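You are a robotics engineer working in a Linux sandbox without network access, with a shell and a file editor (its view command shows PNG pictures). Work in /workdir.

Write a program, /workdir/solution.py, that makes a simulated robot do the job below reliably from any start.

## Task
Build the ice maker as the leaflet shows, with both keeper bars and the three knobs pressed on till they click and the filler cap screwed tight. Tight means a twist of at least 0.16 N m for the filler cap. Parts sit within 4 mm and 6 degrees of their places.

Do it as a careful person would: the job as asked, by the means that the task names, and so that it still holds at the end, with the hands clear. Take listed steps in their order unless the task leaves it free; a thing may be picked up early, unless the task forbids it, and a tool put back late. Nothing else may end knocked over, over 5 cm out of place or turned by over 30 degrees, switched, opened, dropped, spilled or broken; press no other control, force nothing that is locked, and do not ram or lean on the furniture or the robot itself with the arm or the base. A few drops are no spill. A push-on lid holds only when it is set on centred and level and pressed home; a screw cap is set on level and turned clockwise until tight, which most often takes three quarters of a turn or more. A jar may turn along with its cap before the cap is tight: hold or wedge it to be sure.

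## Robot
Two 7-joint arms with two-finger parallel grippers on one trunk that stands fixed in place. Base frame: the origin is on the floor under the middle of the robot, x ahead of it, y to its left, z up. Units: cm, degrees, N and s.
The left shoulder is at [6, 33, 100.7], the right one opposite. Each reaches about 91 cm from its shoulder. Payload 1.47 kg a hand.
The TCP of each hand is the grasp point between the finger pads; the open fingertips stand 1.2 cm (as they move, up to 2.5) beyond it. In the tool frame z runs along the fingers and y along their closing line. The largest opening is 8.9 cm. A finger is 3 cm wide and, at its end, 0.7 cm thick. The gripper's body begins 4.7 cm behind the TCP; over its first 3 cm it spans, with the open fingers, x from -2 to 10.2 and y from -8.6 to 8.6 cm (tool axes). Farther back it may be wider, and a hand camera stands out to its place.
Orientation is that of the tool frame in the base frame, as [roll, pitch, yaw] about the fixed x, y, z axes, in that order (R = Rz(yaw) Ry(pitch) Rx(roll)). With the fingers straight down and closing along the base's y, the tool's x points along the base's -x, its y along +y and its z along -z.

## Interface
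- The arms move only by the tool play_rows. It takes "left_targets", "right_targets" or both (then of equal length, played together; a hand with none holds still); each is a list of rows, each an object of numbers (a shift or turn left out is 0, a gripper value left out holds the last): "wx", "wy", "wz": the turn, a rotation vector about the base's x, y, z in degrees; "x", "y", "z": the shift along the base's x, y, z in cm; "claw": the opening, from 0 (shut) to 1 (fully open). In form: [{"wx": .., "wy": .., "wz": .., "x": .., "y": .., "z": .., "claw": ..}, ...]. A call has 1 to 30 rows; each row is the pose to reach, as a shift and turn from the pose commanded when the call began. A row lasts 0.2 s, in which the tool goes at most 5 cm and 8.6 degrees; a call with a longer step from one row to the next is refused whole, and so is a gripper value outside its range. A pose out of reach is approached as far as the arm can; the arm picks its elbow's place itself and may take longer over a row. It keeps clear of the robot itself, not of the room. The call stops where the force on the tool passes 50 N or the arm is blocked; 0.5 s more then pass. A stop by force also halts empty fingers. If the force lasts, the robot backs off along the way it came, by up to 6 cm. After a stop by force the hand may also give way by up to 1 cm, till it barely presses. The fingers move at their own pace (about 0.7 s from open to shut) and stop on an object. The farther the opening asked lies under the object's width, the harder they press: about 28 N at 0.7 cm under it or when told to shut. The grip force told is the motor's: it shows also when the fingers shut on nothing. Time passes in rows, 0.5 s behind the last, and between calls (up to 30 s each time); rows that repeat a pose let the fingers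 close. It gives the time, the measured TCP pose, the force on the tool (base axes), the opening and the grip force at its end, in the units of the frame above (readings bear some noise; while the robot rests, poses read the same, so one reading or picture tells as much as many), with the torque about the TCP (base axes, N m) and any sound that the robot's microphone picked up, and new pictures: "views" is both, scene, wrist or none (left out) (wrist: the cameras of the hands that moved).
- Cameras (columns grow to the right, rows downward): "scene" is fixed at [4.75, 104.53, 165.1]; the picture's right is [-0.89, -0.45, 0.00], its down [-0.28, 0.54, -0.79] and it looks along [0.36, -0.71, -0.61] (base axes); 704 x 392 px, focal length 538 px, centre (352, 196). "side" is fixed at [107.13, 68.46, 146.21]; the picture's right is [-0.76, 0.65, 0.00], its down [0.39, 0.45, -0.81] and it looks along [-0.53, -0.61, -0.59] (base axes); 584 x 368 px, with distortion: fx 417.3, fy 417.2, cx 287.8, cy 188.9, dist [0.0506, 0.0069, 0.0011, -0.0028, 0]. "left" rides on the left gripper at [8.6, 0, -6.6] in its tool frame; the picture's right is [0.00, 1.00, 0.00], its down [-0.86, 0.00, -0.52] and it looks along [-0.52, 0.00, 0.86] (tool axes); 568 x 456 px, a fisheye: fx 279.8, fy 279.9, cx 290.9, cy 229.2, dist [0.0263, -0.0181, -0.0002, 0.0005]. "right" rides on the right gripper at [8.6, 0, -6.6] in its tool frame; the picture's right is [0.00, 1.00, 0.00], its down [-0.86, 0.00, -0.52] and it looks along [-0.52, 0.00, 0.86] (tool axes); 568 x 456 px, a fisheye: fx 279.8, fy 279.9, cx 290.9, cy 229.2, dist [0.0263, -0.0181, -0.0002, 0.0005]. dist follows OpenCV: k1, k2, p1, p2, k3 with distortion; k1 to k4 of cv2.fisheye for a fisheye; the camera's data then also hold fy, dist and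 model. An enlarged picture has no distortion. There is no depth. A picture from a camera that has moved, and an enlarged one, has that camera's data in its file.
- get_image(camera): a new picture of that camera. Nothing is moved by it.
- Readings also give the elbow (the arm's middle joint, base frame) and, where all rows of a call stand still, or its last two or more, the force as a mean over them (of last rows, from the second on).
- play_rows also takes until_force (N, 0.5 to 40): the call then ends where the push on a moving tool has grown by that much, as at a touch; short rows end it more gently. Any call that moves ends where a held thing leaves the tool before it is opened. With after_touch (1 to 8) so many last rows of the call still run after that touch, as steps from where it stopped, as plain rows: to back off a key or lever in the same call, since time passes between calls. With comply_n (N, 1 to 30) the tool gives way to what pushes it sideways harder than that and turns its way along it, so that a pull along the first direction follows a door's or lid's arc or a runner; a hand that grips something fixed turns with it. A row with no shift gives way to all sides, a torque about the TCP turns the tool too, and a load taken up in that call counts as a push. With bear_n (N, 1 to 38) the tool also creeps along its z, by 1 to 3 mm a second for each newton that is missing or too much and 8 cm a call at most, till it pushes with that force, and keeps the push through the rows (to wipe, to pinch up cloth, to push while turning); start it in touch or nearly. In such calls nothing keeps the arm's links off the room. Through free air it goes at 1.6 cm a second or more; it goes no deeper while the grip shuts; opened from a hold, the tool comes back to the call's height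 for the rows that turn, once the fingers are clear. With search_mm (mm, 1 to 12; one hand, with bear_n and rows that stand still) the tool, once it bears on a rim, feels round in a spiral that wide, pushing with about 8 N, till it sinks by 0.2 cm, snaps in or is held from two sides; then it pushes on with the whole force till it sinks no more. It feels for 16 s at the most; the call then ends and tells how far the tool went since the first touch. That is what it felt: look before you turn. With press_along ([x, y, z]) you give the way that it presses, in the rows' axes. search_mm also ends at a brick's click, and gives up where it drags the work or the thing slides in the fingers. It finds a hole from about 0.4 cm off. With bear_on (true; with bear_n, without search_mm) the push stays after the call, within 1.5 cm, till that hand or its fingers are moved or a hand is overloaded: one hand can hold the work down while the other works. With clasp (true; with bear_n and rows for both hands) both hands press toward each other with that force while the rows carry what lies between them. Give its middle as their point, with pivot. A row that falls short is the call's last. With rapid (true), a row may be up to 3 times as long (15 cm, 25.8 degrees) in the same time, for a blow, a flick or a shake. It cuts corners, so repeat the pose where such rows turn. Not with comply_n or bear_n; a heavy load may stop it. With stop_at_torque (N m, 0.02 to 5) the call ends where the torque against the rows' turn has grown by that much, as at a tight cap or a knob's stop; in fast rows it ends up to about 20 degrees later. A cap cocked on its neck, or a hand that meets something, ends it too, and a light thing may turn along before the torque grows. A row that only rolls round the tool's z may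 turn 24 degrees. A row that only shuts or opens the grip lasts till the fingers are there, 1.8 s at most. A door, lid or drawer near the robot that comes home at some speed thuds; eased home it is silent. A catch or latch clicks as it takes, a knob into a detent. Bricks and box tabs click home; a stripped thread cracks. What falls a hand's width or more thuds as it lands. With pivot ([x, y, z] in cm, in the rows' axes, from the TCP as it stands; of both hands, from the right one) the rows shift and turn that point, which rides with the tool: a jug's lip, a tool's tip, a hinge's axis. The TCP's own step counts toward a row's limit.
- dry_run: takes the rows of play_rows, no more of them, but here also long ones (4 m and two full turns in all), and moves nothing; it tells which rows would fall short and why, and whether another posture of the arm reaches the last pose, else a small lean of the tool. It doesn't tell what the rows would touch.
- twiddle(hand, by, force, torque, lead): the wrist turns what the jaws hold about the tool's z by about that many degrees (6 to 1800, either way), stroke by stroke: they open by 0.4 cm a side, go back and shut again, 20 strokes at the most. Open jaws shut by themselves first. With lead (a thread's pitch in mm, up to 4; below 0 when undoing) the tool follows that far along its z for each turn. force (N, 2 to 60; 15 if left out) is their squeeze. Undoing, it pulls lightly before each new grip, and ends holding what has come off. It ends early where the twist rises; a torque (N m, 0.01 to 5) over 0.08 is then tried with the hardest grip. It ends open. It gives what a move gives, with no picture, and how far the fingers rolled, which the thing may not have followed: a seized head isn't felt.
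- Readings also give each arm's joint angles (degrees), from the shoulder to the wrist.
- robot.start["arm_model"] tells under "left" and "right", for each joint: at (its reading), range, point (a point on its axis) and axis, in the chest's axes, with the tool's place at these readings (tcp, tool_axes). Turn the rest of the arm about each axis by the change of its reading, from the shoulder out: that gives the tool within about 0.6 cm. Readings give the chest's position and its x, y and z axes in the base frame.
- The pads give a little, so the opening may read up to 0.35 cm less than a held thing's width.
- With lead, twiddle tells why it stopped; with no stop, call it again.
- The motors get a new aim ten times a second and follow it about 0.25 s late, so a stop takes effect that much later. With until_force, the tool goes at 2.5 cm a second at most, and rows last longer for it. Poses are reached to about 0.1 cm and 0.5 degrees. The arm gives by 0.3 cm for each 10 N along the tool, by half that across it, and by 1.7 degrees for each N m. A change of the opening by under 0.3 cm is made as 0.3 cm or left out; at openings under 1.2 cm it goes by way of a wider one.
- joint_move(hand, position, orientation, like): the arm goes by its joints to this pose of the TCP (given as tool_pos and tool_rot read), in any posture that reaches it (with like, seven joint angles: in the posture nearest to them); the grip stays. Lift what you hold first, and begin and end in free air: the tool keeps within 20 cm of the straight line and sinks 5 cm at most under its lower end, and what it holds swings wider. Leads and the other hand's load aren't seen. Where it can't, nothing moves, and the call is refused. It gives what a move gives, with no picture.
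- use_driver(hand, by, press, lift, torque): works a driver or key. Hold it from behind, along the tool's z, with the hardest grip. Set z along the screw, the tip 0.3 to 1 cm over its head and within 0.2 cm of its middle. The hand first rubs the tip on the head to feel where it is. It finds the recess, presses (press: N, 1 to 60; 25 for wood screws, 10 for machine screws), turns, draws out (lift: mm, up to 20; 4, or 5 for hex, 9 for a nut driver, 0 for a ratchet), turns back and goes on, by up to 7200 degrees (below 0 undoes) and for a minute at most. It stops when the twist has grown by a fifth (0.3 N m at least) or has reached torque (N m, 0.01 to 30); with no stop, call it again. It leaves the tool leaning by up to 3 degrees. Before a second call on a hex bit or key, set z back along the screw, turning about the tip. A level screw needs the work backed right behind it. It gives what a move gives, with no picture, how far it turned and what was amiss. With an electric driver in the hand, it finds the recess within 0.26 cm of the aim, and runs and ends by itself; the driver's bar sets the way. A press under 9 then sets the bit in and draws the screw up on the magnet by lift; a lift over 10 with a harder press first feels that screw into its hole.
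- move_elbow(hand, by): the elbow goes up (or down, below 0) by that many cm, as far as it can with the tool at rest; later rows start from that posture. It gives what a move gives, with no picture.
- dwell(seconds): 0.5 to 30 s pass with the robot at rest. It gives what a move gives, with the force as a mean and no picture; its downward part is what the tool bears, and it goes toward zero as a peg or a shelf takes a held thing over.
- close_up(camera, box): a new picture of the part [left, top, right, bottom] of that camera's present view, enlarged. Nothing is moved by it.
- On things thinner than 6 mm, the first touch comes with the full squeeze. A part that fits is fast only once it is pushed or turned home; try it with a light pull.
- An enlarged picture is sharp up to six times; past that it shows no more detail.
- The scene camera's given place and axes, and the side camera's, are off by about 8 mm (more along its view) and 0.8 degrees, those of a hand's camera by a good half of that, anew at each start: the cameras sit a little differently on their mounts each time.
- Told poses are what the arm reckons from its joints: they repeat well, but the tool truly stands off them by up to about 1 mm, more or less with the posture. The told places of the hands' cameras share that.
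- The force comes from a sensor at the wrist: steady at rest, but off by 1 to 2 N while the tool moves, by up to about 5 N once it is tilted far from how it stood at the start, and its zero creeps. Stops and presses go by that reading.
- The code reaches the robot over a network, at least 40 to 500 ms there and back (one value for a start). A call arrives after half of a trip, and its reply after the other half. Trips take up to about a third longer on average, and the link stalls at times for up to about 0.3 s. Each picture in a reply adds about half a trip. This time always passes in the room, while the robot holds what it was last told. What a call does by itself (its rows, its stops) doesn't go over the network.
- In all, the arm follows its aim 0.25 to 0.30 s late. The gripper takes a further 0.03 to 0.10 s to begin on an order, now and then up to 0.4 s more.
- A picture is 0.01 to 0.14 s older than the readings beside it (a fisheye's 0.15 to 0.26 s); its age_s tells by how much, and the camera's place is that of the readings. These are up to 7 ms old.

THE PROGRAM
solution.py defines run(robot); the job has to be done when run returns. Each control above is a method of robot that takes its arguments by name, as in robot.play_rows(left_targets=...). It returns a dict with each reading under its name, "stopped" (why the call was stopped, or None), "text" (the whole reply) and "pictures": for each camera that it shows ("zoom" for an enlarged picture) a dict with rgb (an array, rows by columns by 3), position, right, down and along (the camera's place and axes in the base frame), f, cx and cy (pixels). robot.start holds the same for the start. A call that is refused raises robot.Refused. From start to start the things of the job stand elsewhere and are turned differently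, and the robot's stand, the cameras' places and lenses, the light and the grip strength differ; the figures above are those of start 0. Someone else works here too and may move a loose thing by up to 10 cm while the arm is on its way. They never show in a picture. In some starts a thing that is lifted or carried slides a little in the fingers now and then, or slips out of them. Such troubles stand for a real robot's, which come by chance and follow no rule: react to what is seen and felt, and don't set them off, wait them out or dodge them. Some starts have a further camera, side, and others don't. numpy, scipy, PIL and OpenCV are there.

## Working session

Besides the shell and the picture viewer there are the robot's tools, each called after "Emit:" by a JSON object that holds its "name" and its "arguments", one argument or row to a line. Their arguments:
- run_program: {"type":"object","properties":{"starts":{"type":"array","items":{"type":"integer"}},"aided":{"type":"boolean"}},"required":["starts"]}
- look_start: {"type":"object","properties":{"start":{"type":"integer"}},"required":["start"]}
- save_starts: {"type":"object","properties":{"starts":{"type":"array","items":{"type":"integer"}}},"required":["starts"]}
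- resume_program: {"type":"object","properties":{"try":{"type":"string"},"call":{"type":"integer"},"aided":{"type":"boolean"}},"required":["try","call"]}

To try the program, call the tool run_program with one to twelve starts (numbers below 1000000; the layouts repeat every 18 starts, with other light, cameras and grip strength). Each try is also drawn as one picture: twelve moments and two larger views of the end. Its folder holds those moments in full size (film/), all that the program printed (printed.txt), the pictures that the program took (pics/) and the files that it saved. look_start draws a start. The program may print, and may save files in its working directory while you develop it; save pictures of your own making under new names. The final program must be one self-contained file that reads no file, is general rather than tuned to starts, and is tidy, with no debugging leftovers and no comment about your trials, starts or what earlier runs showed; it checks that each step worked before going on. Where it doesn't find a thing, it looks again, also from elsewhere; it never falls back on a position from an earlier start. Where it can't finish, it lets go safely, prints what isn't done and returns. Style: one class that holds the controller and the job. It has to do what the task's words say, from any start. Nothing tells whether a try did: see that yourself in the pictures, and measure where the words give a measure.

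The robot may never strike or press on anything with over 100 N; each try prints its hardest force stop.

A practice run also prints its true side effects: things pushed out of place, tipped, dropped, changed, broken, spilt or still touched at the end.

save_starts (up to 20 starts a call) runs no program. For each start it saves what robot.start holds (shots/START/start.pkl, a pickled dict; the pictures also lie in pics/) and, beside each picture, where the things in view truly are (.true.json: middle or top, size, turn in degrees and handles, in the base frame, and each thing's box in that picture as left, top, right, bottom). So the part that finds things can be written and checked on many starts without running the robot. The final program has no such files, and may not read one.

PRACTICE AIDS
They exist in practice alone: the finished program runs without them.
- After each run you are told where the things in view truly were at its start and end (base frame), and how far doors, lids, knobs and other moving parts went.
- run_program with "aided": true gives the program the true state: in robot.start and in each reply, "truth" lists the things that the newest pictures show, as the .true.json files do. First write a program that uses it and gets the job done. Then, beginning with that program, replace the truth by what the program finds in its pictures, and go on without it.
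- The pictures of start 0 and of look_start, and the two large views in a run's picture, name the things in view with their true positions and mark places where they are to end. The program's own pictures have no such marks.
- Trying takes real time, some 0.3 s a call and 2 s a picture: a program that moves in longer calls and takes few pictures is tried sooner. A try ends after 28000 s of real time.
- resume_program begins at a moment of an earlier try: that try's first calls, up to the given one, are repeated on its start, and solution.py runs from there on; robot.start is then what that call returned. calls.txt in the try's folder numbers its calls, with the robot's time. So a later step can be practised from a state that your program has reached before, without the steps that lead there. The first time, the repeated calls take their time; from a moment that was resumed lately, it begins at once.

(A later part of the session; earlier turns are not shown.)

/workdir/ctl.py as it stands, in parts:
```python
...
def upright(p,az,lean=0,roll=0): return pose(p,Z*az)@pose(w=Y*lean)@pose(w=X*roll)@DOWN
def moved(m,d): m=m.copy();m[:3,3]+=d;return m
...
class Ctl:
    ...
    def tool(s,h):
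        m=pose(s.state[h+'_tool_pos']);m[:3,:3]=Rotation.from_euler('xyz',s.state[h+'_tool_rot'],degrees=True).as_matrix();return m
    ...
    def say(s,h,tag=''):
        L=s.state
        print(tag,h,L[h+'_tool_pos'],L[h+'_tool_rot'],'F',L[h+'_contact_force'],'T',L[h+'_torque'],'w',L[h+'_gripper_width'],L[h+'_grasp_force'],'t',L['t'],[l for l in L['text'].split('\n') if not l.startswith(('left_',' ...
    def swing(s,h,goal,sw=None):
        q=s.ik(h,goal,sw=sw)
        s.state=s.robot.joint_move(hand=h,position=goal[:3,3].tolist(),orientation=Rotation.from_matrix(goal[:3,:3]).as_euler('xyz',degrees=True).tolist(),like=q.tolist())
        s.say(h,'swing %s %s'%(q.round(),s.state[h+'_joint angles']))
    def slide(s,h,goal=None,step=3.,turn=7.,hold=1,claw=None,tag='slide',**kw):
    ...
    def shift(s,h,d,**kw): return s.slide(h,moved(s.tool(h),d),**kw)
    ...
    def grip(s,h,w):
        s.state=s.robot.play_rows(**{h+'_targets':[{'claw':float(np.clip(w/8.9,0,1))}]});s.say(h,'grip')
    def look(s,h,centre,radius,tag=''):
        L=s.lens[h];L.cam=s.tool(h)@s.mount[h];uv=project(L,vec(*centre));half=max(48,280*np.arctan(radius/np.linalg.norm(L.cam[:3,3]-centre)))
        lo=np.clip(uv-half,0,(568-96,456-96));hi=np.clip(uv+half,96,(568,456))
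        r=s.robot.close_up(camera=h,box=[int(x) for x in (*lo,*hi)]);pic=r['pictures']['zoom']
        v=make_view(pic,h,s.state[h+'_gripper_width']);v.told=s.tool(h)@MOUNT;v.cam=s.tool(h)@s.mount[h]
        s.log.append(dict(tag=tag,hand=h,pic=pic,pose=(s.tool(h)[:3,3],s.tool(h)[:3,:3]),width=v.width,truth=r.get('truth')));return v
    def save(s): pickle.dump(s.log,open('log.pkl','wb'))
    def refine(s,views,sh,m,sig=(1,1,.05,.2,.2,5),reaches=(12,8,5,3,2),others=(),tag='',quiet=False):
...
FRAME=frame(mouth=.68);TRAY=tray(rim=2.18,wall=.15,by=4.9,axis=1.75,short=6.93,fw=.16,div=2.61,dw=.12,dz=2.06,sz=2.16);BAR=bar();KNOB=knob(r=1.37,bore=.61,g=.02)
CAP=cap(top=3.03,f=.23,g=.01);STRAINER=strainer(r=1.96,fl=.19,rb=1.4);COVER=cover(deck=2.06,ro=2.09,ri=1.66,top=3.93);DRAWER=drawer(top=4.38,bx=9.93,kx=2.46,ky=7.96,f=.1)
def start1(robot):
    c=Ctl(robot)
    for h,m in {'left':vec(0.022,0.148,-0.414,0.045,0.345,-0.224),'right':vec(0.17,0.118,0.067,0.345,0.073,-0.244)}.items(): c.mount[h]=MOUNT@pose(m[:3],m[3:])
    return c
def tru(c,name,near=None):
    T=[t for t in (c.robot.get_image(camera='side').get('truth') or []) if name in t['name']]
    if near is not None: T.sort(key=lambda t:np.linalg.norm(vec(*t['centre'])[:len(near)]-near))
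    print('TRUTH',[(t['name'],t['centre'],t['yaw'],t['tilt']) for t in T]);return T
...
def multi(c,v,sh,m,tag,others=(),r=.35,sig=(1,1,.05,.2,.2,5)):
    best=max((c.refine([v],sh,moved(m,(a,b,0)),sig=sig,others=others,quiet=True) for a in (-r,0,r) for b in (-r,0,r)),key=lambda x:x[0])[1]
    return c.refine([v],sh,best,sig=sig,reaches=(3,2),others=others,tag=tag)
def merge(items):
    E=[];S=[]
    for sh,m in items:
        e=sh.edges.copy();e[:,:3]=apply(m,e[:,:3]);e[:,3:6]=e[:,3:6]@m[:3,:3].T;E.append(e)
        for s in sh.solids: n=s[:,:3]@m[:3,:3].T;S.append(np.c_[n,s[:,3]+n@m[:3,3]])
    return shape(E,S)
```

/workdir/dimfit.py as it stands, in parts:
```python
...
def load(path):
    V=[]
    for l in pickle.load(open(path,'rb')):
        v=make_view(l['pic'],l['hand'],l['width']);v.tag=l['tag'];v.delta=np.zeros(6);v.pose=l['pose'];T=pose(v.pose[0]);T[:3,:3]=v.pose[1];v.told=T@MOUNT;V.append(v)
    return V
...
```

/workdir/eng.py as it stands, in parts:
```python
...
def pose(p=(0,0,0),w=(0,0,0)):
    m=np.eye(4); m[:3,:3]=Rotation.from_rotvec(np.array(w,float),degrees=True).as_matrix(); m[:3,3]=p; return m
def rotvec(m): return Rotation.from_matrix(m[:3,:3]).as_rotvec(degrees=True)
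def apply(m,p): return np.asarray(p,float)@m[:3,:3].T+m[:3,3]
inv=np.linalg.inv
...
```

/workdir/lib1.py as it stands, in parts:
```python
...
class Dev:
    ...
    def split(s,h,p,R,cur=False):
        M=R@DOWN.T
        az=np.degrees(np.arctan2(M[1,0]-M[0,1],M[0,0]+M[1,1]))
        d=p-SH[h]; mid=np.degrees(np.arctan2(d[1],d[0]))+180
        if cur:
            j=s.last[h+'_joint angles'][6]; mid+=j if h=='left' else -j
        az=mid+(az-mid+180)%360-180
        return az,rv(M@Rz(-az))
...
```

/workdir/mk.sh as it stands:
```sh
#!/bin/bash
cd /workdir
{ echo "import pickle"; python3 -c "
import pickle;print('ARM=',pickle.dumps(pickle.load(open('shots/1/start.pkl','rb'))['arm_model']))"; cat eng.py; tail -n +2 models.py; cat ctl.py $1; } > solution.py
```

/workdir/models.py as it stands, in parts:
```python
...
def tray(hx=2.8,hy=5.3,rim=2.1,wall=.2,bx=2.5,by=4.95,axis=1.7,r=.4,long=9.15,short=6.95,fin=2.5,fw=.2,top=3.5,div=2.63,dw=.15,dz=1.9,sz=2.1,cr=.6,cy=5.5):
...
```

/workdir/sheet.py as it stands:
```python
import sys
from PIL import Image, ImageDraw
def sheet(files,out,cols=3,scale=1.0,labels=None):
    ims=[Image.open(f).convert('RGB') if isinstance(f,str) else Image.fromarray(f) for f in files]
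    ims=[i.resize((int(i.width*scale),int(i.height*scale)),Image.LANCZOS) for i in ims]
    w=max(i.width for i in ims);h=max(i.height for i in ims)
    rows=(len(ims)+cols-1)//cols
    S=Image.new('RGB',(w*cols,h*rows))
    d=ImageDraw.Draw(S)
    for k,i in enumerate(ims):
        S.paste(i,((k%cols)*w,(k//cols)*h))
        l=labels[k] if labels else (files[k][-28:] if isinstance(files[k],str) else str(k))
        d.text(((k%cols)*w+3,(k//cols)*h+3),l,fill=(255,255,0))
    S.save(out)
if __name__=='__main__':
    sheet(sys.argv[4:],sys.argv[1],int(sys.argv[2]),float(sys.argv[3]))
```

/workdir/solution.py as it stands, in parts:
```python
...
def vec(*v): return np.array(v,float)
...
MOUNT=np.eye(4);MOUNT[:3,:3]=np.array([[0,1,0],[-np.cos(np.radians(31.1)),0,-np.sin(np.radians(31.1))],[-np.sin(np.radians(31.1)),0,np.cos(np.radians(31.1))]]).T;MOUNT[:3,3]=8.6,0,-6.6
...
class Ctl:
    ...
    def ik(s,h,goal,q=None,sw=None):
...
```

View /workdir/v/a.png

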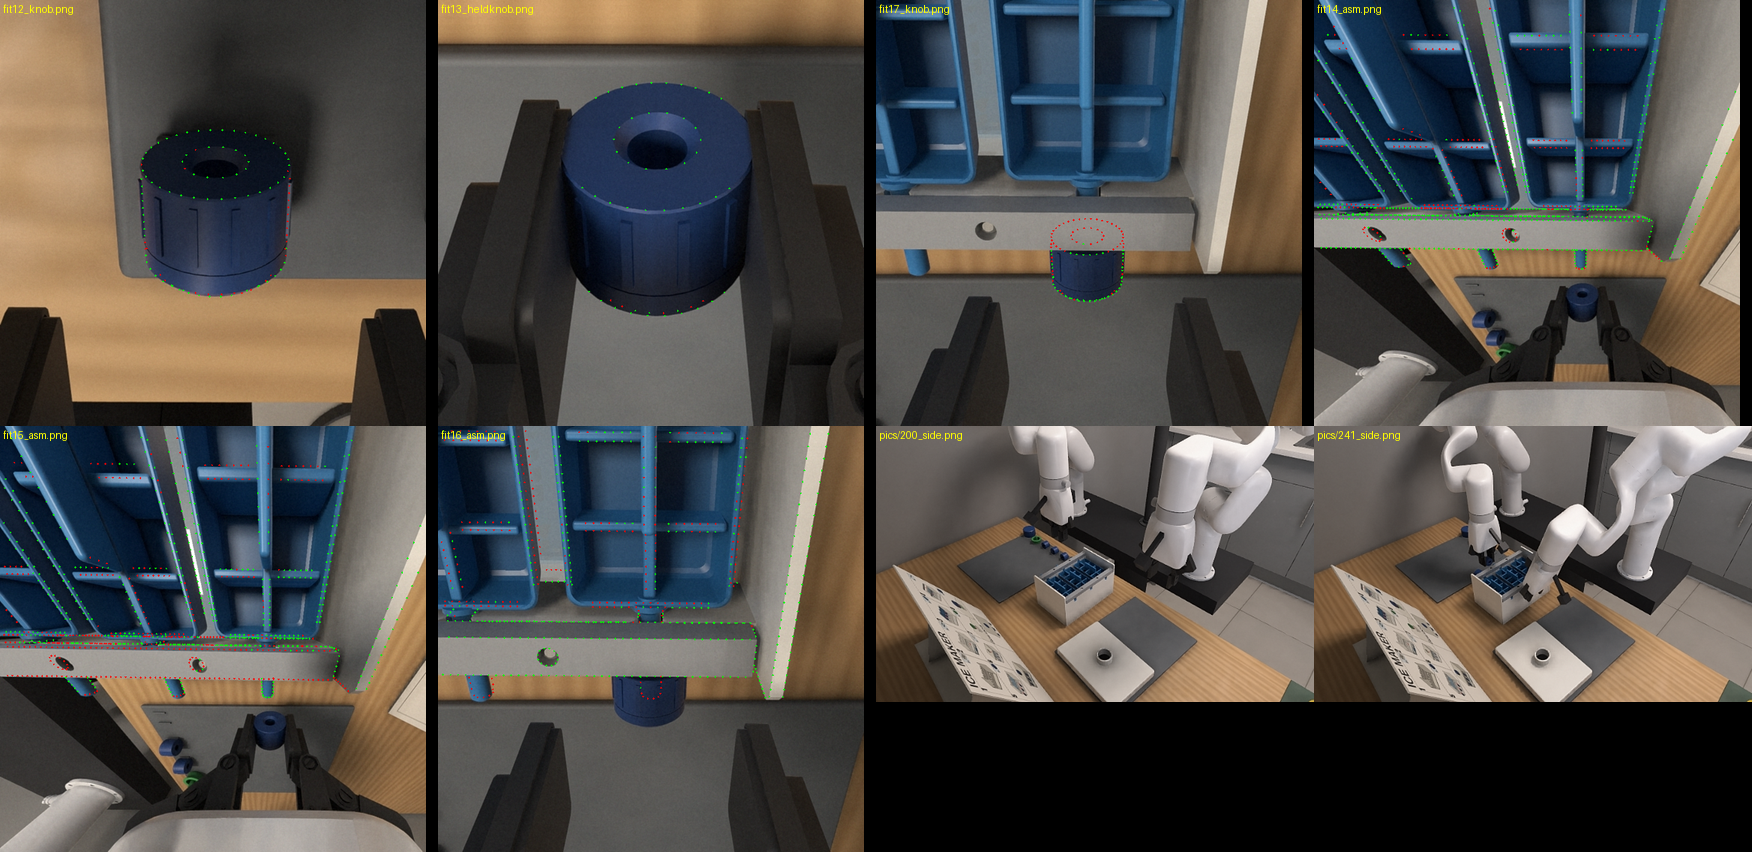

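```bash
cd /workdir
tail -1 runs/010_start1/calls.txt; cat > e9.py <<'E'
def run(robot):
    c=start1(robot);h='left'
    F=pose((46.55,10.4,74),Z*0)
    A=[(FRAME,np.eye(4))]+[(TRAY,pose((x,0,6.55))) for x in (-6.6,0,6.6)]+[(BAR,pose((0,y,9.2))) for y in (-6.3,6.3)]+[(KNOB,pose((x,-8.7,8.35))) for x in (-6.6,0,6.6)]
    c.shift(h,(0,2,14));c.swing('right',upright((40,-25,102),180))
    C=pose((59.6,35.6,74.8),Z*-95);G=upright((0,0,4.5),270)
    c.swing(h,moved(C@G,Z*18));c.grip(h,6.5);c.slide(h,moved(C@G,Z*11))
    v=c.look(h,apply(C,(0,2,2)),13);C=multi(c,v,COVER,C,'cover',sig=(1,1,.2,1,1,3))
    c.slide(h,moved(C@G,Z*3));c.slide(h,C@G,step=.5,until_force=6);c.grip(h,0);held=inv(c.tool(h))@C;c.shift(h,Z*14)
    S=pose((0,0,10.2))
    c.slide(h,F@pose((0,0,4))@S@inv(held));c.slide(h,F@pose((0,-6,7))@S@inv(held))
    v=c.look(h,apply(c.tool(h)@held,(0,5,2)),10);C=c.refine([v],COVER,c.tool(h)@held,sig=(.1,.2,.2,2,1,2),tag='heldcover');held=inv(c.tool(h))@C;print(held[:3,3],rotvec(held))
    v=c.look(h,apply(F,(0,5,10)),13);F=multi(c,v,merge(A),F,'asm',others=[(COVER,C)])
    c.slide(h,F@pose((0,0,2.8))@S@inv(held));c.slide(h,F@pose((0,0,-.6))@S@inv(held),step=.3,until_force=5);print('cover rel',(inv(F)@c.tool(h)@held)[:3,3])
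    c.slide(h,hold=6,bear_n=10,tag='bear');print('cover rel',(inv(F)@c.tool(h)@held)[:3,3])
    c.grip(h,6.5);c.shift(h,Z*12);c.swing(h,upright((45,40,104),180));tru(c,'cover');tru(c,'frame')
    h='right'
    T=pose((36.5,-23,74.8));G=upright((0,0,4.3),180)
    c.slide(h,moved(T@G,Z*6));c.grip(h,3);v=c.look(h,apply(T,(0,0,2)),4);T=c.refine([v],STRAINER,T,sig=(1,1,.3,5,5,.01),tag='strainer')
    c.slide(h,T@G,step=.5,until_force=5);c.grip(h,0);held=inv(c.tool(h))@T;c.shift(h,Z*17)
    C=F@S
    c.slide(h,C@pose((-4,0,7))@inv(held))
    v=c.look(h,apply(c.tool(h)@held,(0,0,1.5)),3.5);T=c.refine([v],STRAINER,c.tool(h)@held,sig=(.2,.05,.2,1,5,.01),tag='heldstrainer');held=inv(c.tool(h))@T
    v=c.look(h,apply(C,(0,0,3)),12);C=multi(c,v,COVER,C,'cover',sig=(1,1,.3,1,1,3),others=[(STRAINER,T)]);print('cover rel',(inv(F)@C)[:3,3])
    c.slide(h,C@pose((0,0,5))@inv(held));c.slide(h,C@pose((0,0,1.5))@inv(held),step=.3,until_force=3);print('strainer rel',(inv(C)@c.tool(h)@held)[:3,3])
    c.grip(h,3);c.shift(h,Z*6);v=c.look(h,apply(C,(0,0,4)),4);T=c.refine([v],STRAINER,C@pose((0,0,2.4)),sig=(.3,.3,.3,5,5,.01),others=[(COVER,C)],tag='strainer');print('strainer rel',(inv(C)@T)[:3,3]);tru(c,'strainer')
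    K=pose((35,-29.8,74.8));G=upright((0,0,2.9),180)
    c.slide(h,moved(K@G,Z*20));c.slide(h,moved(K@G,Z*7));c.grip(h,7.5);v=c.look(h,apply(K,(0,0,2)),5);K=c.refine([v],CAP,K,sig=(1,1,.3,5,5,.01),tag='cap')
    c.slide(h,K@G,step=.5,until_force=5);c.grip(h,0);held=inv(c.tool(h))@K;c.shift(h,Z*18)
    R=pose(w=Z*100)
    c.slide(h,C@R@pose((-5,0,8))@inv(held))
    v=c.look(h,apply(c.tool(h)@held,(0,0,1.5)),4);K=c.refine([v],CAP,c.tool(h)@held,sig=(.1,.1,.2,2,2,.01),tag='heldcap');held=inv(c.tool(h))@K;print(held[:3,3],rotvec(held))
    v=c.look(h,apply(C,(0,0,3)),12);C=multi(c,v,COVER,C,'cover',sig=(1,1,.3,1,1,3),others=[(CAP,K)])
    c.slide(h,C@R@pose((0,0,6))@inv(held));c.slide(h,C@R@pose((0,0,2))@inv(held),step=.3,until_force=4);print('cap rel',(inv(C)@c.tool(h)@held)[:3,3]);tru(c,'cap')
    print('MARK',C.round(4).tolist())
    for k in range(5):
        c.state=robot.play_rows(right_targets=[{'wz':-8.*(i+1)} for i in range(6)]+[{'wz':-48.}]*2,bear_n=10,stop_at_torque=.25);c.say(h,'turn %s'%c.state['right_joint angles'][6]);print('cap rel',(inv(C)@c.tool(h)@held)[:3,3])
        if c.state['stopped']: break
    tru(c,'cap');tru(c,'cover')
    c.state=robot.twiddle(hand=h,by=400,force=25,torque=.25,lead=3);c.say(h,'twiddle');print(c.state['text'][-400:])
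    tru(c,'cap');tru(c,'cover');tru(c,'frame')
    c.save()
E
./mk.sh e9.py
```

```text
238 407.9 s get_image
```

Emit:
{"name": "resume_program", "arguments": {
  "try": "010_start1",
  "call": 238,
  "aided": true
}}

```text
start 1: the program ran to its end; ended at 546 s after 61 calls; force stops 0; side effects: none; picture: runs/011_start1/film.png
truly, at the start (base frame, cm): ice maker frame middle [51.2, 10.7, 80.0], turned -25.0 degrees; ice drawer middle [41.3, 43.6, 77.0], turned 98.0 degrees; ice tray middle [58.1, -9.2, 76.5], turned -90.0 degrees; ice tray middle [58.1, -18.0, 76.5], turned -90.0 degrees; ice tray middle [58.2, -26.8, 76.5], turned -90.0 degrees; ice maker cover middle [59.6, 35.6, 76.8], turned -95.0 degrees; water strainer middle [36.5, -23.0, 76.3], turned -90.0 degrees; keeper bar middle [46.6, -18.0, 75.4], turned -90.0 degrees; keeper bar middle [42.4, -18.0, 75.4], turned -90.0 degrees; twist knob middle [36.2, -6.2, 76.2], turned -90.0 degrees; twist knob middle [36.2, -11.8, 76.2], turned -90.0 degrees; twist knob middle [36.2, -17.4, 76.2], turned -90.0 degrees; filler cap middle [35.0, -29.8, 76.3], turned -170.0 degrees; ice maker parts board middle [50.0, -18.0, 74.5], turned -90.0 degrees; ice maker leaflet middle [83.5, 14.9, 87.3], turned -95.0 degrees; ice maker top board middle [50.7, 36.4, 74.4], turned -95.0 degrees
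truly, at the end (base frame, cm): ice maker frame middle [46.6, 10.6, 80.0], turned -47.0 degrees; ice drawer middle [46.0, 10.2, 76.7], turned -47.0 degrees; ice tray middle [50.3, 5.0, 82.3], turned -47.0 degrees; ice tray middle [45.7, 9.8, 82.3], turned -47.0 degrees; ice tray middle [41.3, 14.6, 82.3], turned -46.0 degrees; ice maker cover middle [46.6, 10.6, 86.2], turned -46.0 degrees; water strainer middle [46.7, 10.6, 88.2], turned -136.0 degrees; keeper bar middle [51.2, 14.9, 83.8], turned -47.0 degrees; keeper bar middle [42.1, 6.3, 83.8], turned -47.0 degrees; twist knob middle [44.8, -0.2, 82.4], turned -47.0 degrees; twist knob middle [40.2, 4.5, 82.4], turned -47.0 degrees; twist knob middle [35.8, 9.4, 82.4], turned -46.0 degrees; filler cap middle [46.6, 10.6, 88.7], turned 65.0 degrees; ice maker top board middle [50.7, 36.4, 74.4], turned -95.0 degrees; ice maker parts board middle [50.0, -18.0, 74.5], turned -90.0 degrees; ice maker leaflet middle [83.5, 14.9, 87.3], turned -95.0 degrees
   -0.47572913   -0.54872711]
FIT cover [46.665 10.449 84.248] [-0.05 -0.24 -0.1 ] moved [-0.002 -0.001  0.001] [ 0.02 -0.02 -0.  ] good 0.89 of 305
slide right [46.62, 10.51, 93.01] [179.3, 0.0, 100.1] F [-0.2, 0.4, -0.2] T [-0.06, -0.05, -0.01] w 4.92 27.5 t 490.5 
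slide right [46.57, 10.44, 90.64] [179.4, -0.2, 100.4] F [-0.3, 0.2, 0.8] T [-0.04, 0.21, -0.04] w 4.92 28.1 t 493.4 ["stopped in row 11 (right hand): the force on the tool changed by as much as was asked; the commanded pose now lies on the row's line, as far along as the tool got"]
cap rel [-0.05999092 -0.02457475  3.61847662]
TRUTH [('filler cap', [46.6, 10.4, 89.4], -69.0, 0)]
MARK [[1.0, 0.0017, -0.0041, 46.6646], [-0.0017, 1.0, 0.0008, 10.4485], [0.0041, -0.0008, 1.0, 84.2485], [0.0, 0.0, 0.0, 1.0]]
turn 9.7 right [46.66, 10.48, 90.59] [179.3, -0.5, 52.3] F [-0.6, -1.4, 8.3] T [-0.03, 0.24, -0.03] w 4.92 27.4 t 496.1 
cap rel [0.02625765 0.0137988  3.56813834]
turn 54.1 right [46.75, 10.54, 90.53] [179.3, -0.7, 4.6] F [-2.2, -4.1, 10.3] T [0.14, 0.04, -0.02] w 4.92 27.6 t 498.4 
cap rel [0.10934076 0.067614   3.50784966]
turn 98.4 right [46.75, 10.49, 90.48] [179.5, -0.6, -43.3] F [-0.5, -1.2, 9.0] T [-0.07, -0.11, 0.02] w 4.92 27.5 t 500.7 
cap rel [0.09345207 0.02782643 3.45781347]
turn 142.8 right [46.7, 10.45, 90.44] [179.6, -0.1, -91.4] F [-2.9, -2.6, 9.7] T [-0.13, 0.05, 0.02] w 4.92 27.5 t 503.2 
cap rel [0.04261279 0.02005158 3.41807831]
turn 176.6 right [46.69, 10.5, 90.35] [179.4, 0.3, -139.5] F [-2.0, -1.6, 8.4] T [-0.15, 0.0, 0.04] w 4.92 27.2 t 505.5 
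cap rel [0.05869934 0.08807784 3.32832416]
TRUTH [('filler cap', [46.7, 10.5, 89.1], 52.0, 0)]
TRUTH [('ice maker cover', [46.7, 10.5, 86.2], 0.0, 0)]
twiddle right [46.63, 10.62, 90.28] [-179.7, 1.1, -67.4] F [-0.2, 0.1, -0.4] T [-0.02, -0.03, 0.0] w 7.32 0.0 t 544.9 ['fingers rolled: 291.0', 'strokes: 4', 'stopped: the twist at the wrist rose to the torque asked for']
rce: [-0.25, -0.05, -0.31]
right_torque: [-0.02, -0.03, 0.0]
right_gripper_width: 7.32
right_grasp_force: 0.0
right_joint angles: [54.3, 27.1, -9.3, 91.8, 5.9, 60.8, 110.6]
right_elbow: [17.2, -18.89, 124.4]
chest position: [0.01, 0.0, 100.7]
chest axes: [[1.0, 0.0, 0.0], [0.0, 1.0, 0.0], [0.0, 0.0, 1.0]]
fingers rolled: 291.0
strokes: 4
stopped: the twist at the wrist rose to the torque asked for
TRUTH [('filler cap', [46.6, 10.6, 88.7], 65.0, 0)]
TRUTH [('ice maker cover', [46.6, 10.6, 86.2], -46.0, 0)]
TRUTH [('ice maker frame', [46.6, 10.6, 80.0], -47.0, 0)]
```

```bash
cd /workdir && grep -vE "^(slide|swing) " runs/011_start1/printed.txt | head -26 | sed -e 's/the force on the tool changed.*//' | cut -c1-175; grep -E "stopped in" runs/011_start1/printed.txt | sed -e 's/the force on the tool changed.*//' | cut -c1-170 | head -2; cd runs/011_start1;  python3 ../../sheet.py ../../v/a.png 5 0.62 fit*.png
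```

```text
grip left [59.56, 35.6, 97.31] [179.9, -0.3, -5.2] F [-0.3, 0.2, -0.1] T [-0.02, -0.06, 0.01] w 6.48 0.1 t 416.0 
FIT cover [59.571 35.336 74.543] [ -2.18   2.44 -94.5 ] moved [-0.008  0.021 -0.049] [0.03 0.47 0.01] good 0.87 of 290
grip left [59.91, 35.39, 79.36] [-179.7, 2.8, -4.5] F [-1.1, 1.2, 5.8] T [-0.29, 0.1, -0.25] w 4.2 27.3 t 423.7 
FIT heldcover [46.494  4.441 91.39 ] [ 2.63 -0.03  0.01] moved [-0.083  0.043  0.227] [2.55 0.12 0.03] good 0.49 of 341
[-0.054837    0.02208622  4.60028974] [-126.12740155 -126.10074749    2.82359009]
FIT asm [46.606 10.428 73.89 ] [ 0.22 -0.3  -0.24] moved [ 0.009  0.005 -0.007] [ 0.04 -0.06  0.01] good 0.82 of 1042
cover rel [ 0.05171442  0.02295923 10.29539859]
bear left [46.62, 10.64, 88.77] [-180.0, 2.2, 89.9] F [-0.8, 2.3, 7.5] T [-0.02, 0.18, -0.09] w 4.2 27.6 t 440.5 
cover rel [ 0.08971027  0.02108512 10.28482592]
grip left [46.61, 10.64, 88.78] [-180.0, 2.3, 89.9] F [-0.1, 0.2, 0.0] T [-0.03, -0.03, 0.01] w 6.53 0.0 t 442.1 
TRUTH [('ice maker cover', [46.6, 10.3, 86.2], 0.0, 0)]
TRUTH [('ice maker frame', [46.6, 10.4, 80.0], 0.0, 0)]
grip right [36.5, -23.02, 85.1] [-180.0, -0.1, 0.1] F [-0.4, 0.2, -0.1] T [-0.05, -0.05, -0.02] w 3.0 0.0 t 450.9 
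FIT strainer [ 36.562 -22.968  74.867] [ 0.15 -0.57  0.  ] moved [0.062 0.032 0.067] [ 0.15 -0.57  0.  ] good 0.71 of 130
grip right [36.46, -22.93, 79.18] [-179.7, -0.4, 0.1] F [-0.5, 0.3, -0.2] T [-0.06, -0.07, -0.01] w 1.0 28.5 t 456.1 
FIT heldstrainer [42.359 10.48  90.821] [-0.17 -2.57 -0.3 ] moved [-0.095  0.026 -0.206] [-0.23 -2.09 -0.  ] good 0.60 of 15
FIT cover [46.655 10.415 84.337] [ 0.31  0.03 -0.23] moved [-0.004  0.004  0.012] [0.04 0.11 0.  ] good 0.84 of 76
cover rel [ 0.10350146  0.02847786 10.44663052]
strainer rel [0.00718661 0.00879017 3.29835069]
grip right [46.91, 10.35, 92.27] [-179.4, 2.7, -0.3] F [-0.5, 0.3, -0.3] T [-0.05, -0.08, -0.02] w 2.95 0.0 t 467.1 
FIT strainer [46.849 10.374 86.83 ] [-0.3  -2.17 -0.22] moved [ 0.193 -0.028  0.093] [-0.62 -2.2  -0.  ] good 0.71 of 121
strainer rel [ 0.19347134 -0.02676179  2.49307243]
TRUTH [('water strainer', [46.7, 10.4, 88.2], -90.0, 0)]
grip right [34.99, -29.76, 84.78] [-179.9, -0.1, -0.2] F [-0.4, 0.3, -0.2] T [-0.06, -0.07, -0.01] w 7.56 0.1 t 476.1 
FIT cap [ 35.073 -29.79   74.822] [-0.04 -1.21 -0.  ] moved [0.073 0.01  0.022] [-0.04 -1.21 -0.  ] good 0.89 of 111
grip right [35.05, -29.74, 77.66] [179.8, -1.2, 0.3] F [-0.5, 0.3, -0.1] T [-0.05, -0.08, -0.01] w 4.92 27.7 t 482.2 
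slide left [46.59, 10.65, 88.78] [-179.9, 2.3, 89.9] F [-0.1, 0.2, -0.1] T [0.0, -0.14, 0.03] w 4.2 27.6 t 438.4 ["stopped in row 12 (left hand): 
slide right [46.87, 10.37, 92.15] [-179.1, 2.3, -0.3] F [-0.5, 0.4, -0.4] T [-0.07, -0.07, -0.02] w 1.0 27.6 t 466.0 ["stopped in row 8 (right hand): 
```

View /workdir/v/a.png

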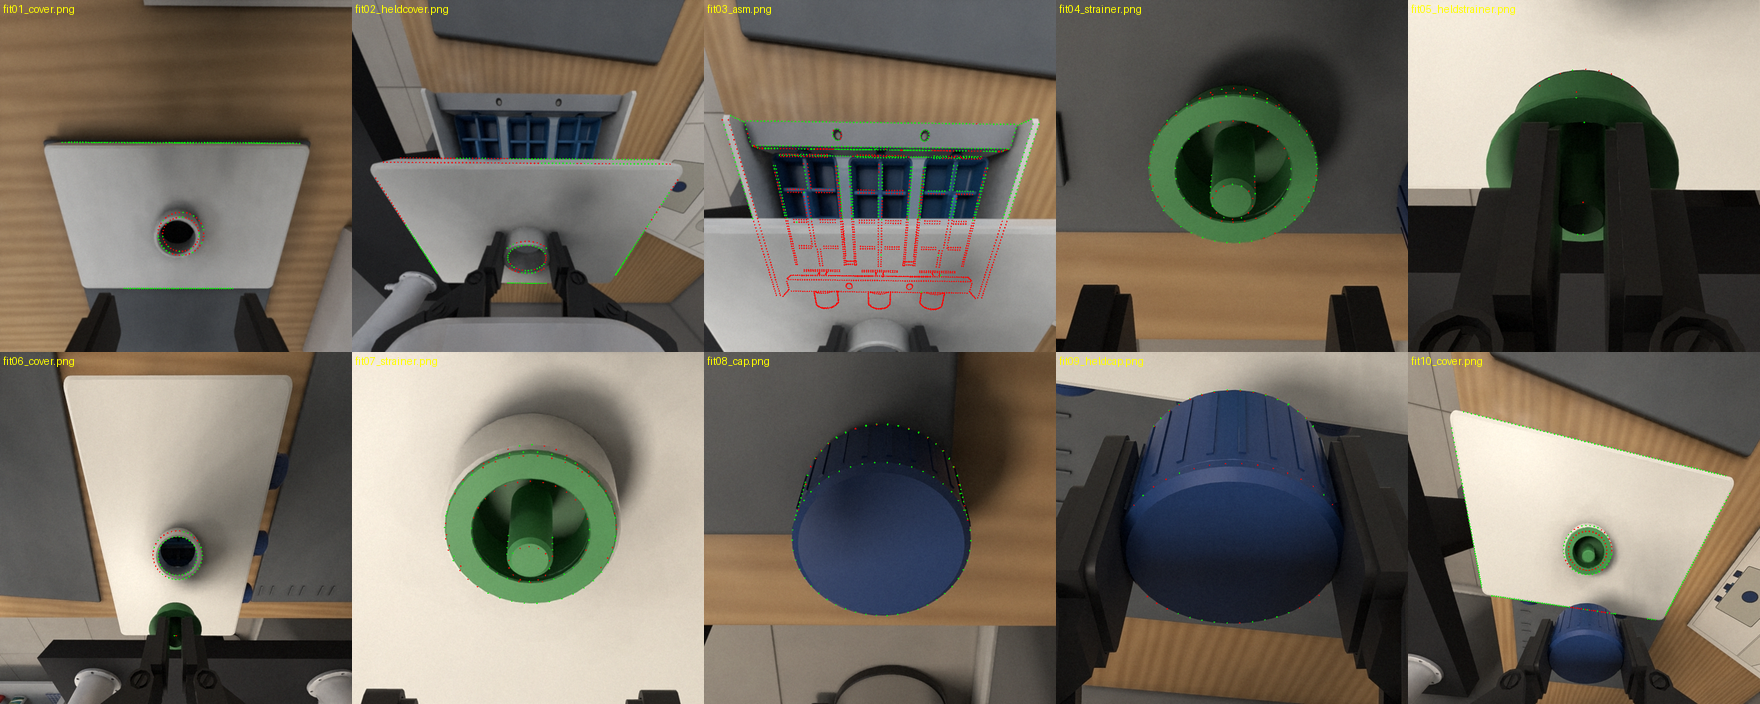

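```bash
cd /workdir
grep -n twiddle runs/011_start1/calls.txt; cat > e10.py <<'E'
def run(robot):
    c=start1(robot);h='right'
    c.grip(h,7.3)
    c.state=robot.play_rows(right_targets=[{'wz':23.*(i+1)} for i in range(14)]+[{'wz':322.}]);c.say(h,'back %s'%c.state['right_joint angles'][6])
    c.grip(h,0);c.slide(h,hold=5,bear_n=20)
    c.state=robot.play_rows(right_targets=[{'wz':-10.*(i+1)} for i in range(29)]+[{'wz':-290.}],bear_n=20,stop_at_torque=.12);c.say(h,'turn %s'%c.state['right_joint angles'][6])
    tru(c,'cap');tru(c,'frame')
    for k in range(14):
        c.state=robot.play_rows(right_targets=[{'wz':-2.},{'wz':-4.},{'wz':-4.},{'wz':-4.}],bear_n=30);print(c.state['right_tool_rot'],c.state['right_tool_pos'],c.state['right_torque'],c.state['right_contact_force'],[l for l in c.state['text'].split('\n') if 'heard' in l])
        if k%3==2: tru(c,'cap');tru(c,'frame')
    print(c.state.keys())
E
./mk.sh e10.py
```

```text
296:296 544.9 s twiddle
```

Emit:
{"name": "resume_program", "arguments": {
  "try": "011_start1",
  "call": 295,
  "aided": true
}}

```text
start 1: the program ran to its end; ended at 544 s after 29 calls; force stops 1, the hardest at 50 N; side effects: ice cover is still touched; picture: runs/012_start1/film.png
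truly, at the start (base frame, cm): ice maker frame middle [51.2, 10.7, 80.0], turned -25.0 degrees; ice drawer middle [41.3, 43.6, 77.0], turned 98.0 degrees; ice tray middle [58.1, -9.2, 76.5], turned -90.0 degrees; ice tray middle [58.1, -18.0, 76.5], turned -90.0 degrees; ice tray middle [58.2, -26.8, 76.5], turned -90.0 degrees; ice maker cover middle [59.6, 35.6, 76.8], turned -95.0 degrees; water strainer middle [36.5, -23.0, 76.3], turned -90.0 degrees; keeper bar middle [46.6, -18.0, 75.4], turned -90.0 degrees; keeper bar middle [42.4, -18.0, 75.4], turned -90.0 degrees; twist knob middle [36.2, -6.2, 76.2], turned -90.0 degrees; twist knob middle [36.2, -11.8, 76.2], turned -90.0 degrees; twist knob middle [36.2, -17.4, 76.2], turned -90.0 degrees; filler cap middle [35.0, -29.8, 76.3], turned -170.0 degrees; ice maker parts board middle [50.0, -18.0, 74.5], turned -90.0 degrees; ice maker leaflet middle [83.5, 14.9, 87.3], turned -95.0 degrees; ice maker top board middle [50.7, 36.4, 74.4], turned -95.0 degrees
truly, at the end (base frame, cm): ice maker frame middle [48.3, 12.1, 80.0], turned -51.0 degrees; ice drawer middle [47.6, 11.7, 76.7], turned -51.0 degrees; ice tray middle [51.6, 6.3, 82.3], turned -51.0 degrees; ice tray middle [47.4, 11.3, 82.3], turned -50.0 degrees; ice tray middle [43.2, 16.5, 82.3], turned -50.0 degrees; ice maker cover middle [48.2, 12.1, 86.2], turned -51.0 degrees; water strainer middle [48.3, 12.1, 88.2], turned -141.0 degrees; keeper bar middle [53.1, 16.1, 83.8], turned -51.0 degrees; keeper bar middle [43.4, 8.1, 83.8], turned -51.0 degrees; twist knob middle [45.8, 1.5, 82.4], turned -51.0 degrees; twist knob middle [41.5, 6.5, 82.4], turned -50.0 degrees; twist knob middle [37.4, 11.6, 82.4], turned -50.0 degrees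; filler cap middle [35.0, -29.5, 76.3], turned -168.0 degrees; ice maker top board middle [50.8, 36.5, 74.4], turned -95.0 degrees; ice maker parts board middle [50.0, -18.0, 74.5], turned -90.0 degrees; ice maker leaflet middle [83.5, 14.9, 87.3], turned -95.0 degrees
.74] [-179.9, 0.3, -107.6] F [-0.2, -0.3, -1.0] T [-0.02, -0.03, -0.02] w 4.08 26.7 t 519.2 ['stops so far: 1, the hardest at 50 N', 'stopped in row 2 (right hand): the torque grew by the amount asked; the commanded pose is now the measured one']
TRUTH [('filler cap', [35.0, -29.5, 76.3], -168.0, 0)]
TRUTH [('ice maker frame', [47.6, 12.1, 80.0], -5.0, 0)]
[-179.8, 0.8, -110.1] [47.21, 11.52, 88.72] [-0.32, 0.2, 0.59] [-3.3, -7.8, 29.1] []
[-179.6, 1.1, -113.5] [47.21, 11.62, 88.72] [-0.39, 0.07, 1.0] [-0.9, -2.5, 29.7] []
[-179.7, 1.3, -116.8] [47.25, 11.73, 88.71] [-0.51, 0.16, 1.13] [-0.2, -2.6, 30.8] []
TRUTH [('filler cap', [35.0, -29.5, 76.3], -168.0, 0)]
TRUTH [('ice maker frame', [47.8, 12.7, 80.0], -11.0, 0)]
[-179.7, 1.3, -120.6] [47.22, 11.8, 88.71] [-0.5, 0.14, 1.25] [0.2, -1.0, 29.7] []
[-179.7, 1.4, -125.4] [47.24, 11.74, 88.7] [-0.62, -0.01, 0.89] [-0.7, -1.7, 29.7] []
[-179.8, 1.4, -129.4] [47.26, 11.85, 88.71] [-0.35, 0.03, 1.02] [1.3, 0.2, 30.0] []
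TRUTH [('filler cap', [35.0, -29.5, 76.3], -168.0, 0)]
TRUTH [('ice maker frame', [48.0, 12.8, 80.0], -22.0, 0)]
[-179.8, 1.3, -133.0] [47.21, 11.86, 88.71] [-0.56, -0.11, 1.04] [1.0, 1.5, 29.9] []
[-179.9, 1.3, -137.2] [47.27, 11.83, 88.71] [-0.89, -0.17, 0.88] [0.1, 0.7, 30.7] []
[-179.9, 1.3, -141.0] [47.28, 11.84, 88.71] [-0.32, 0.12, 1.01] [0.6, -0.6, 30.3] []
TRUTH [('filler cap', [35.0, -29.5, 76.3], -168.0, 0)]
TRUTH [('ice maker frame', [48.2, 12.6, 80.0], -33.0, 0)]
[-180.0, 1.3, -145.5] [47.28, 11.76, 88.71] [-1.01, -0.14, 0.99] [0.3, -0.2, 30.8] []
[-180.0, 1.4, -149.1] [47.27, 11.74, 88.7] [-1.08, -0.08, 1.03] [-1.0, -0.7, 30.2] []
[-180.0, 1.3, -153.6] [47.27, 11.74, 88.7] [-0.9, 0.14, 0.54] [0.2, -1.9, 30.9] []
TRUTH [('filler cap', [35.0, -29.5, 76.3], -168.0, 0)]
TRUTH [('ice maker frame', [48.3, 12.3, 80.0], -45.0, 0)]
[180.0, 1.2, -157.4] [47.18, 11.76, 88.68] [-0.04, 0.16, 1.23] [-0.8, -1.0, 28.1] []
[-180.0, 1.2, -160.9] [47.15, 11.74, 88.68] [-0.04, 0.19, 1.36] [-2.6, -2.8, 28.5] []
dict_keys(['stopped', 'text', 't', 'left_tool_pos', 'left_tool_rot', 'left_contact_force', 'left_mean force', 'left_torque', 'left_gripper_width', 'left_grasp_force', 'left_joint angles', 'left_elbow', 'right_tool_pos', 'right_tool_rot', 'right_contact_force', 'right_mean force', 'right_torque', 'right_gripper_width', 'right_grasp_force', 'right_joint angles', 'right_elbow', "right joints allow a turn about the tool's z of", 'chest position', 'chest axes', 'stops so far', 'truth', 'pictures'])
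```

```bash
cd /workdir
mkdir -p old && mv e[0-9]*.py f[0-9].py lib0.py lib1.py ba.py old/; cat dimfit.py | head -60; python3 -c "
import pickle
s=pickle.load(open('shots/1/start.pkl','rb'));print(s['arm_model']['left']['range'],s['arm_model']['right']['range']);print({k:(v if k!='rgb' else 0) for k,v in s['pictures']['left'].items()})"
```

```text
import pickle,sys,inspect
from models import *
from sheet import sheet
def defaults(f): return {k:p.default for k,p in inspect.signature(f).parameters.items()}
def fit(views,items,dims,freedims,mount,reaches,viewsig=None,log=True,freemount=True):
    """items: Record(fn,m,dof(list of 6 sigmas),tags). views have .tag, .delta"""
    for reach in reaches:
        keys=[('i',k,j) for k,it in enumerate(items) for j in range(6) if it.dof[j]>0]+[('d',n,k) for n in freedims for k in freedims[n]]
        if freemount: keys+=[('m',h,j) for h in sorted({v.hand for v in views}) for j in range(6)]
        if viewsig: keys+=[('v',k,j) for k in range(len(views)) for j in range(6)]
        idx={k:i for i,k in enumerate(keys)};H=np.zeros((len(keys),)*2);b=np.zeros(len(keys));allr=[]
        shp={it.fn.__name__:it.fn(**dims[it.fn.__name__]) for it in items}
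        dshp={(n,k):globals()[n](**{**dims[n],k:dims[n][k]+1e-4}) for n in freedims for k in freedims[n]}
        for vk,v in enumerate(views):
            v.cam=v.told@pose(mount[v.hand][:3],mount[v.hand][3:])@pose(v.delta[:3],v.delta[3:]);eye=v.cam[:3,3]
            for k,it in enumerate(items):
                if v.tag not in it.tags: continue
                n=it.fn.__name__;sh=shp[n];i=visible(v,sh,it.m,[(shp[o.fn.__name__],o.m) for o in items if o is not it])
                if len(i)<5: continue
                P,T=surface(sh.edges[i],it.m,eye);uv,nn,d,w=match(v,P,T,reach)
                G=np.stack([((project(v,P+1e-4*e)-uv)*nn).sum(1)/1e-4 for e in np.eye(3)],1)
                w=w/(1+(d/(.2*reach+.2))**2);cols=[];J=[]
                Jo=np.c_[G,np.radians(np.cross(P-it.m[:3,3],G))]
                for j in range(6):
                    if it.dof[j]>0: cols.append(idx['i',k,j]);J.append(Jo[:,j])
                for key in freedims.get(n,()):
                    e=dshp[n,key].edges
                    if len(e)!=len(sh.edges): continue
                    cols.append(idx['d',n,key]);J.append(((surface(e[i],it.m,eye)[0]-P)*G).sum(1)/1e-4)
                Jc=-np.c_[G@v.cam[:3,:3],np.radians(np.cross(P-eye,G))@v.cam[:3,:3]]
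                for j in range(6):
                    if freemount: cols.append(idx['m',v.hand,j]);J.append(Jc[:,j])
                    if viewsig: cols.append(idx['v',vk,j]);J.append(Jc[:,j])
                J=np.array(J).T;H[np.ix_(cols,cols)]+=J.T@(J*w[:,None]);b[cols]+=J.T@(w*d);allr.append(d[w>.05])
        for key,i in idx.items():
            if key[0]=='v': s=viewsig[key[2]//3];H[i,i]+=1/s**2;b[i]-=views[key[1]].delta[key[2]]/s**2
            elif key[0]=='d': H[i,i]+=200
            else: H[i,i]+=5
        x=np.linalg.solve(H,b)
        for k,it in enumerate(items):
            dl=[x[idx['i',k,j]] if it.dof[j]>0 else 0 for j in range(6)];p=it.m[:3,3]+dl[:3];it.m=pose(w=dl[3:])@it.m;it.m[:3,3]=p
        for key,i in idx.items():
            if key[0]=='d': dims[key[1]][key[2]]+=x[i]
            if key[0]=='m': mount[key[1]][key[2]]+=x[i]
            if key[0]=='v': views[key[1]].delta[key[2]]+=x[i]
    r=np.concatenate(allr)
    if log:
        print('n',len(r),'med',np.median(abs(r)).round(3),{h:np.round(m,3) for h,m in mount.items()})
        for it in items: print('  ',it.fn.__name__,it.m[:3,3].round(3),rotvec(it.m).round(2))
        for n in freedims: print('  ',n,{k:round(float(dims[n][k]),3) for k in freedims[n]})
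def load(path):
    V=[]
    for l in pickle.load(open(path,'rb')):
        v=make_view(l['pic'],l['hand'],l['width']);v.tag=l['tag'];v.delta=np.zeros(6);v.pose=l['pose'];T=pose(v.pose[0]);T[:3,:3]=v.pose[1];v.told=T@MOUNT;V.append(v)
    return V
def item(fn,p,yaw,tags,dof=(1,1,0,0,0,1)): return Record(fn=fn,m=pose(p,(0,0,yaw)),tags=tags,dof=dof)
[[-175.0, 175.0], [-116.0, 118.0], [-175.0, 175.0], [-3.0, 181.0], [-175.0, 175.0], [-95.0, 178.0], [-175.0, 175.0]] [[-175.0, 175.0], [-116.0, 118.0], [-175.0, 175.0], [-3.0, 181.0], [-175.0, 175.0], [-95.0, 178.0], [-175.0, 175.0]]
{'position': array([ 41.38,   9.58, 110.14]), 'right': array([-6.e-04,  1.e+00,  3.e-04]), 'down': array([8.548e-01, 4.000e-04, 5.191e-01]), 'along': array([ 5.191e-01,  6.000e-04, -8.548e-01]), 'f': 279.8, 'cx': 290.9, 'cy': 229.2, 'fy': 279.9, 'dist': array([ 0.0263, -0.0181, -0.0002,  0.0005]), 'model': 'fisheye', 'age_s': 0.246, 'rgb': 0}
```

```bash
cd /workdir && cat > e11.py <<'E'
def run(robot):
    c=Ctl(robot);c.say=lambda *a:None
    def above(h,x,y,lean=22,z=118):
        t=upright((0,0,0),180,lean);t[:3,3]=vec(x,y,z)-(t@MOUNT)[:3,3];return t
    c.swing('right',above('right',59,-22));c.look('right',vec(55,-22,75),27,'r')
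    c.swing('left',above('left',59,38));c.look('left',vec(55,38,75),27,'l')
    c.swing('left',above('left',59,10));c.look('left',vec(55,8,75),27,'m')
    c.save()
E
./mk.sh e11.py; python3 - <<'E'
import pickle,sys
sys.path.insert(0,'/workdir')
exec(open('/workdir/solution.py').read())
class R: start=pickle.load(open('/workdir/shots/1/start.pkl','rb'))
c=Ctl(R)
def above(h,x,y,lean=22,z=118):
    t=upright((0,0,0),180,lean);t[:3,3]=vec(x,y,z)-(t@MOUNT)[:3,3];return t
for h,y in (('right',-22),('left',38),('left',10)): print(above(h,59,y)[:3,3],c.ik(h,above(h,59,y)).round())
for z in (78,85,92,98,104):
  print(z,[(r,None if (q:=c.ik('right',upright((6+r,-33,z),180))) is None else q[3].round()) for r in range(62,80,2)])
E
```

```text
[ 53.49862237 -22.         108.65896986] [-48. -27.  52. 119.  23.  57.  -4.]
[ 53.49862237  38.         108.65896986] [-149.   21.  147.  122.  -13.   54.    4.]
[ 53.49862237  10.         108.65896986] [-81.  13. 117. 109. -28.  61.  46.]
78 [(62, np.float64(87.0)), (64, np.float64(81.0)), (66, np.float64(73.0)), (68, np.float64(64.0)), (70, np.float64(53.0)), (72, np.float64(35.0)), (74, None), (76, None), (78, None)]
85 [(62, np.float64(85.0)), (64, np.float64(79.0)), (66, np.float64(71.0)), (68, np.float64(61.0)), (70, np.float64(49.0)), (72, None), (74, None), (76, None), (78, None)]
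92 [(62, np.float64(80.0)), (64, np.float64(73.0)), (66, np.float64(64.0)), (68, np.float64(53.0)), (70, np.float64(36.0)), (72, None), (74, None), (76, None), (78, None)]
98 [(62, np.float64(73.0)), (64, np.float64(64.0)), (66, np.float64(54.0)), (68, np.float64(38.0)), (70, None), (72, None), (74, None), (76, None), (78, None)]
104 [(62, np.float64(61.0)), (64, np.float64(50.0)), (66, np.float64(29.0)), (68, None), (70, None), (72, None), (74, None), (76, None), (78, None)]
```

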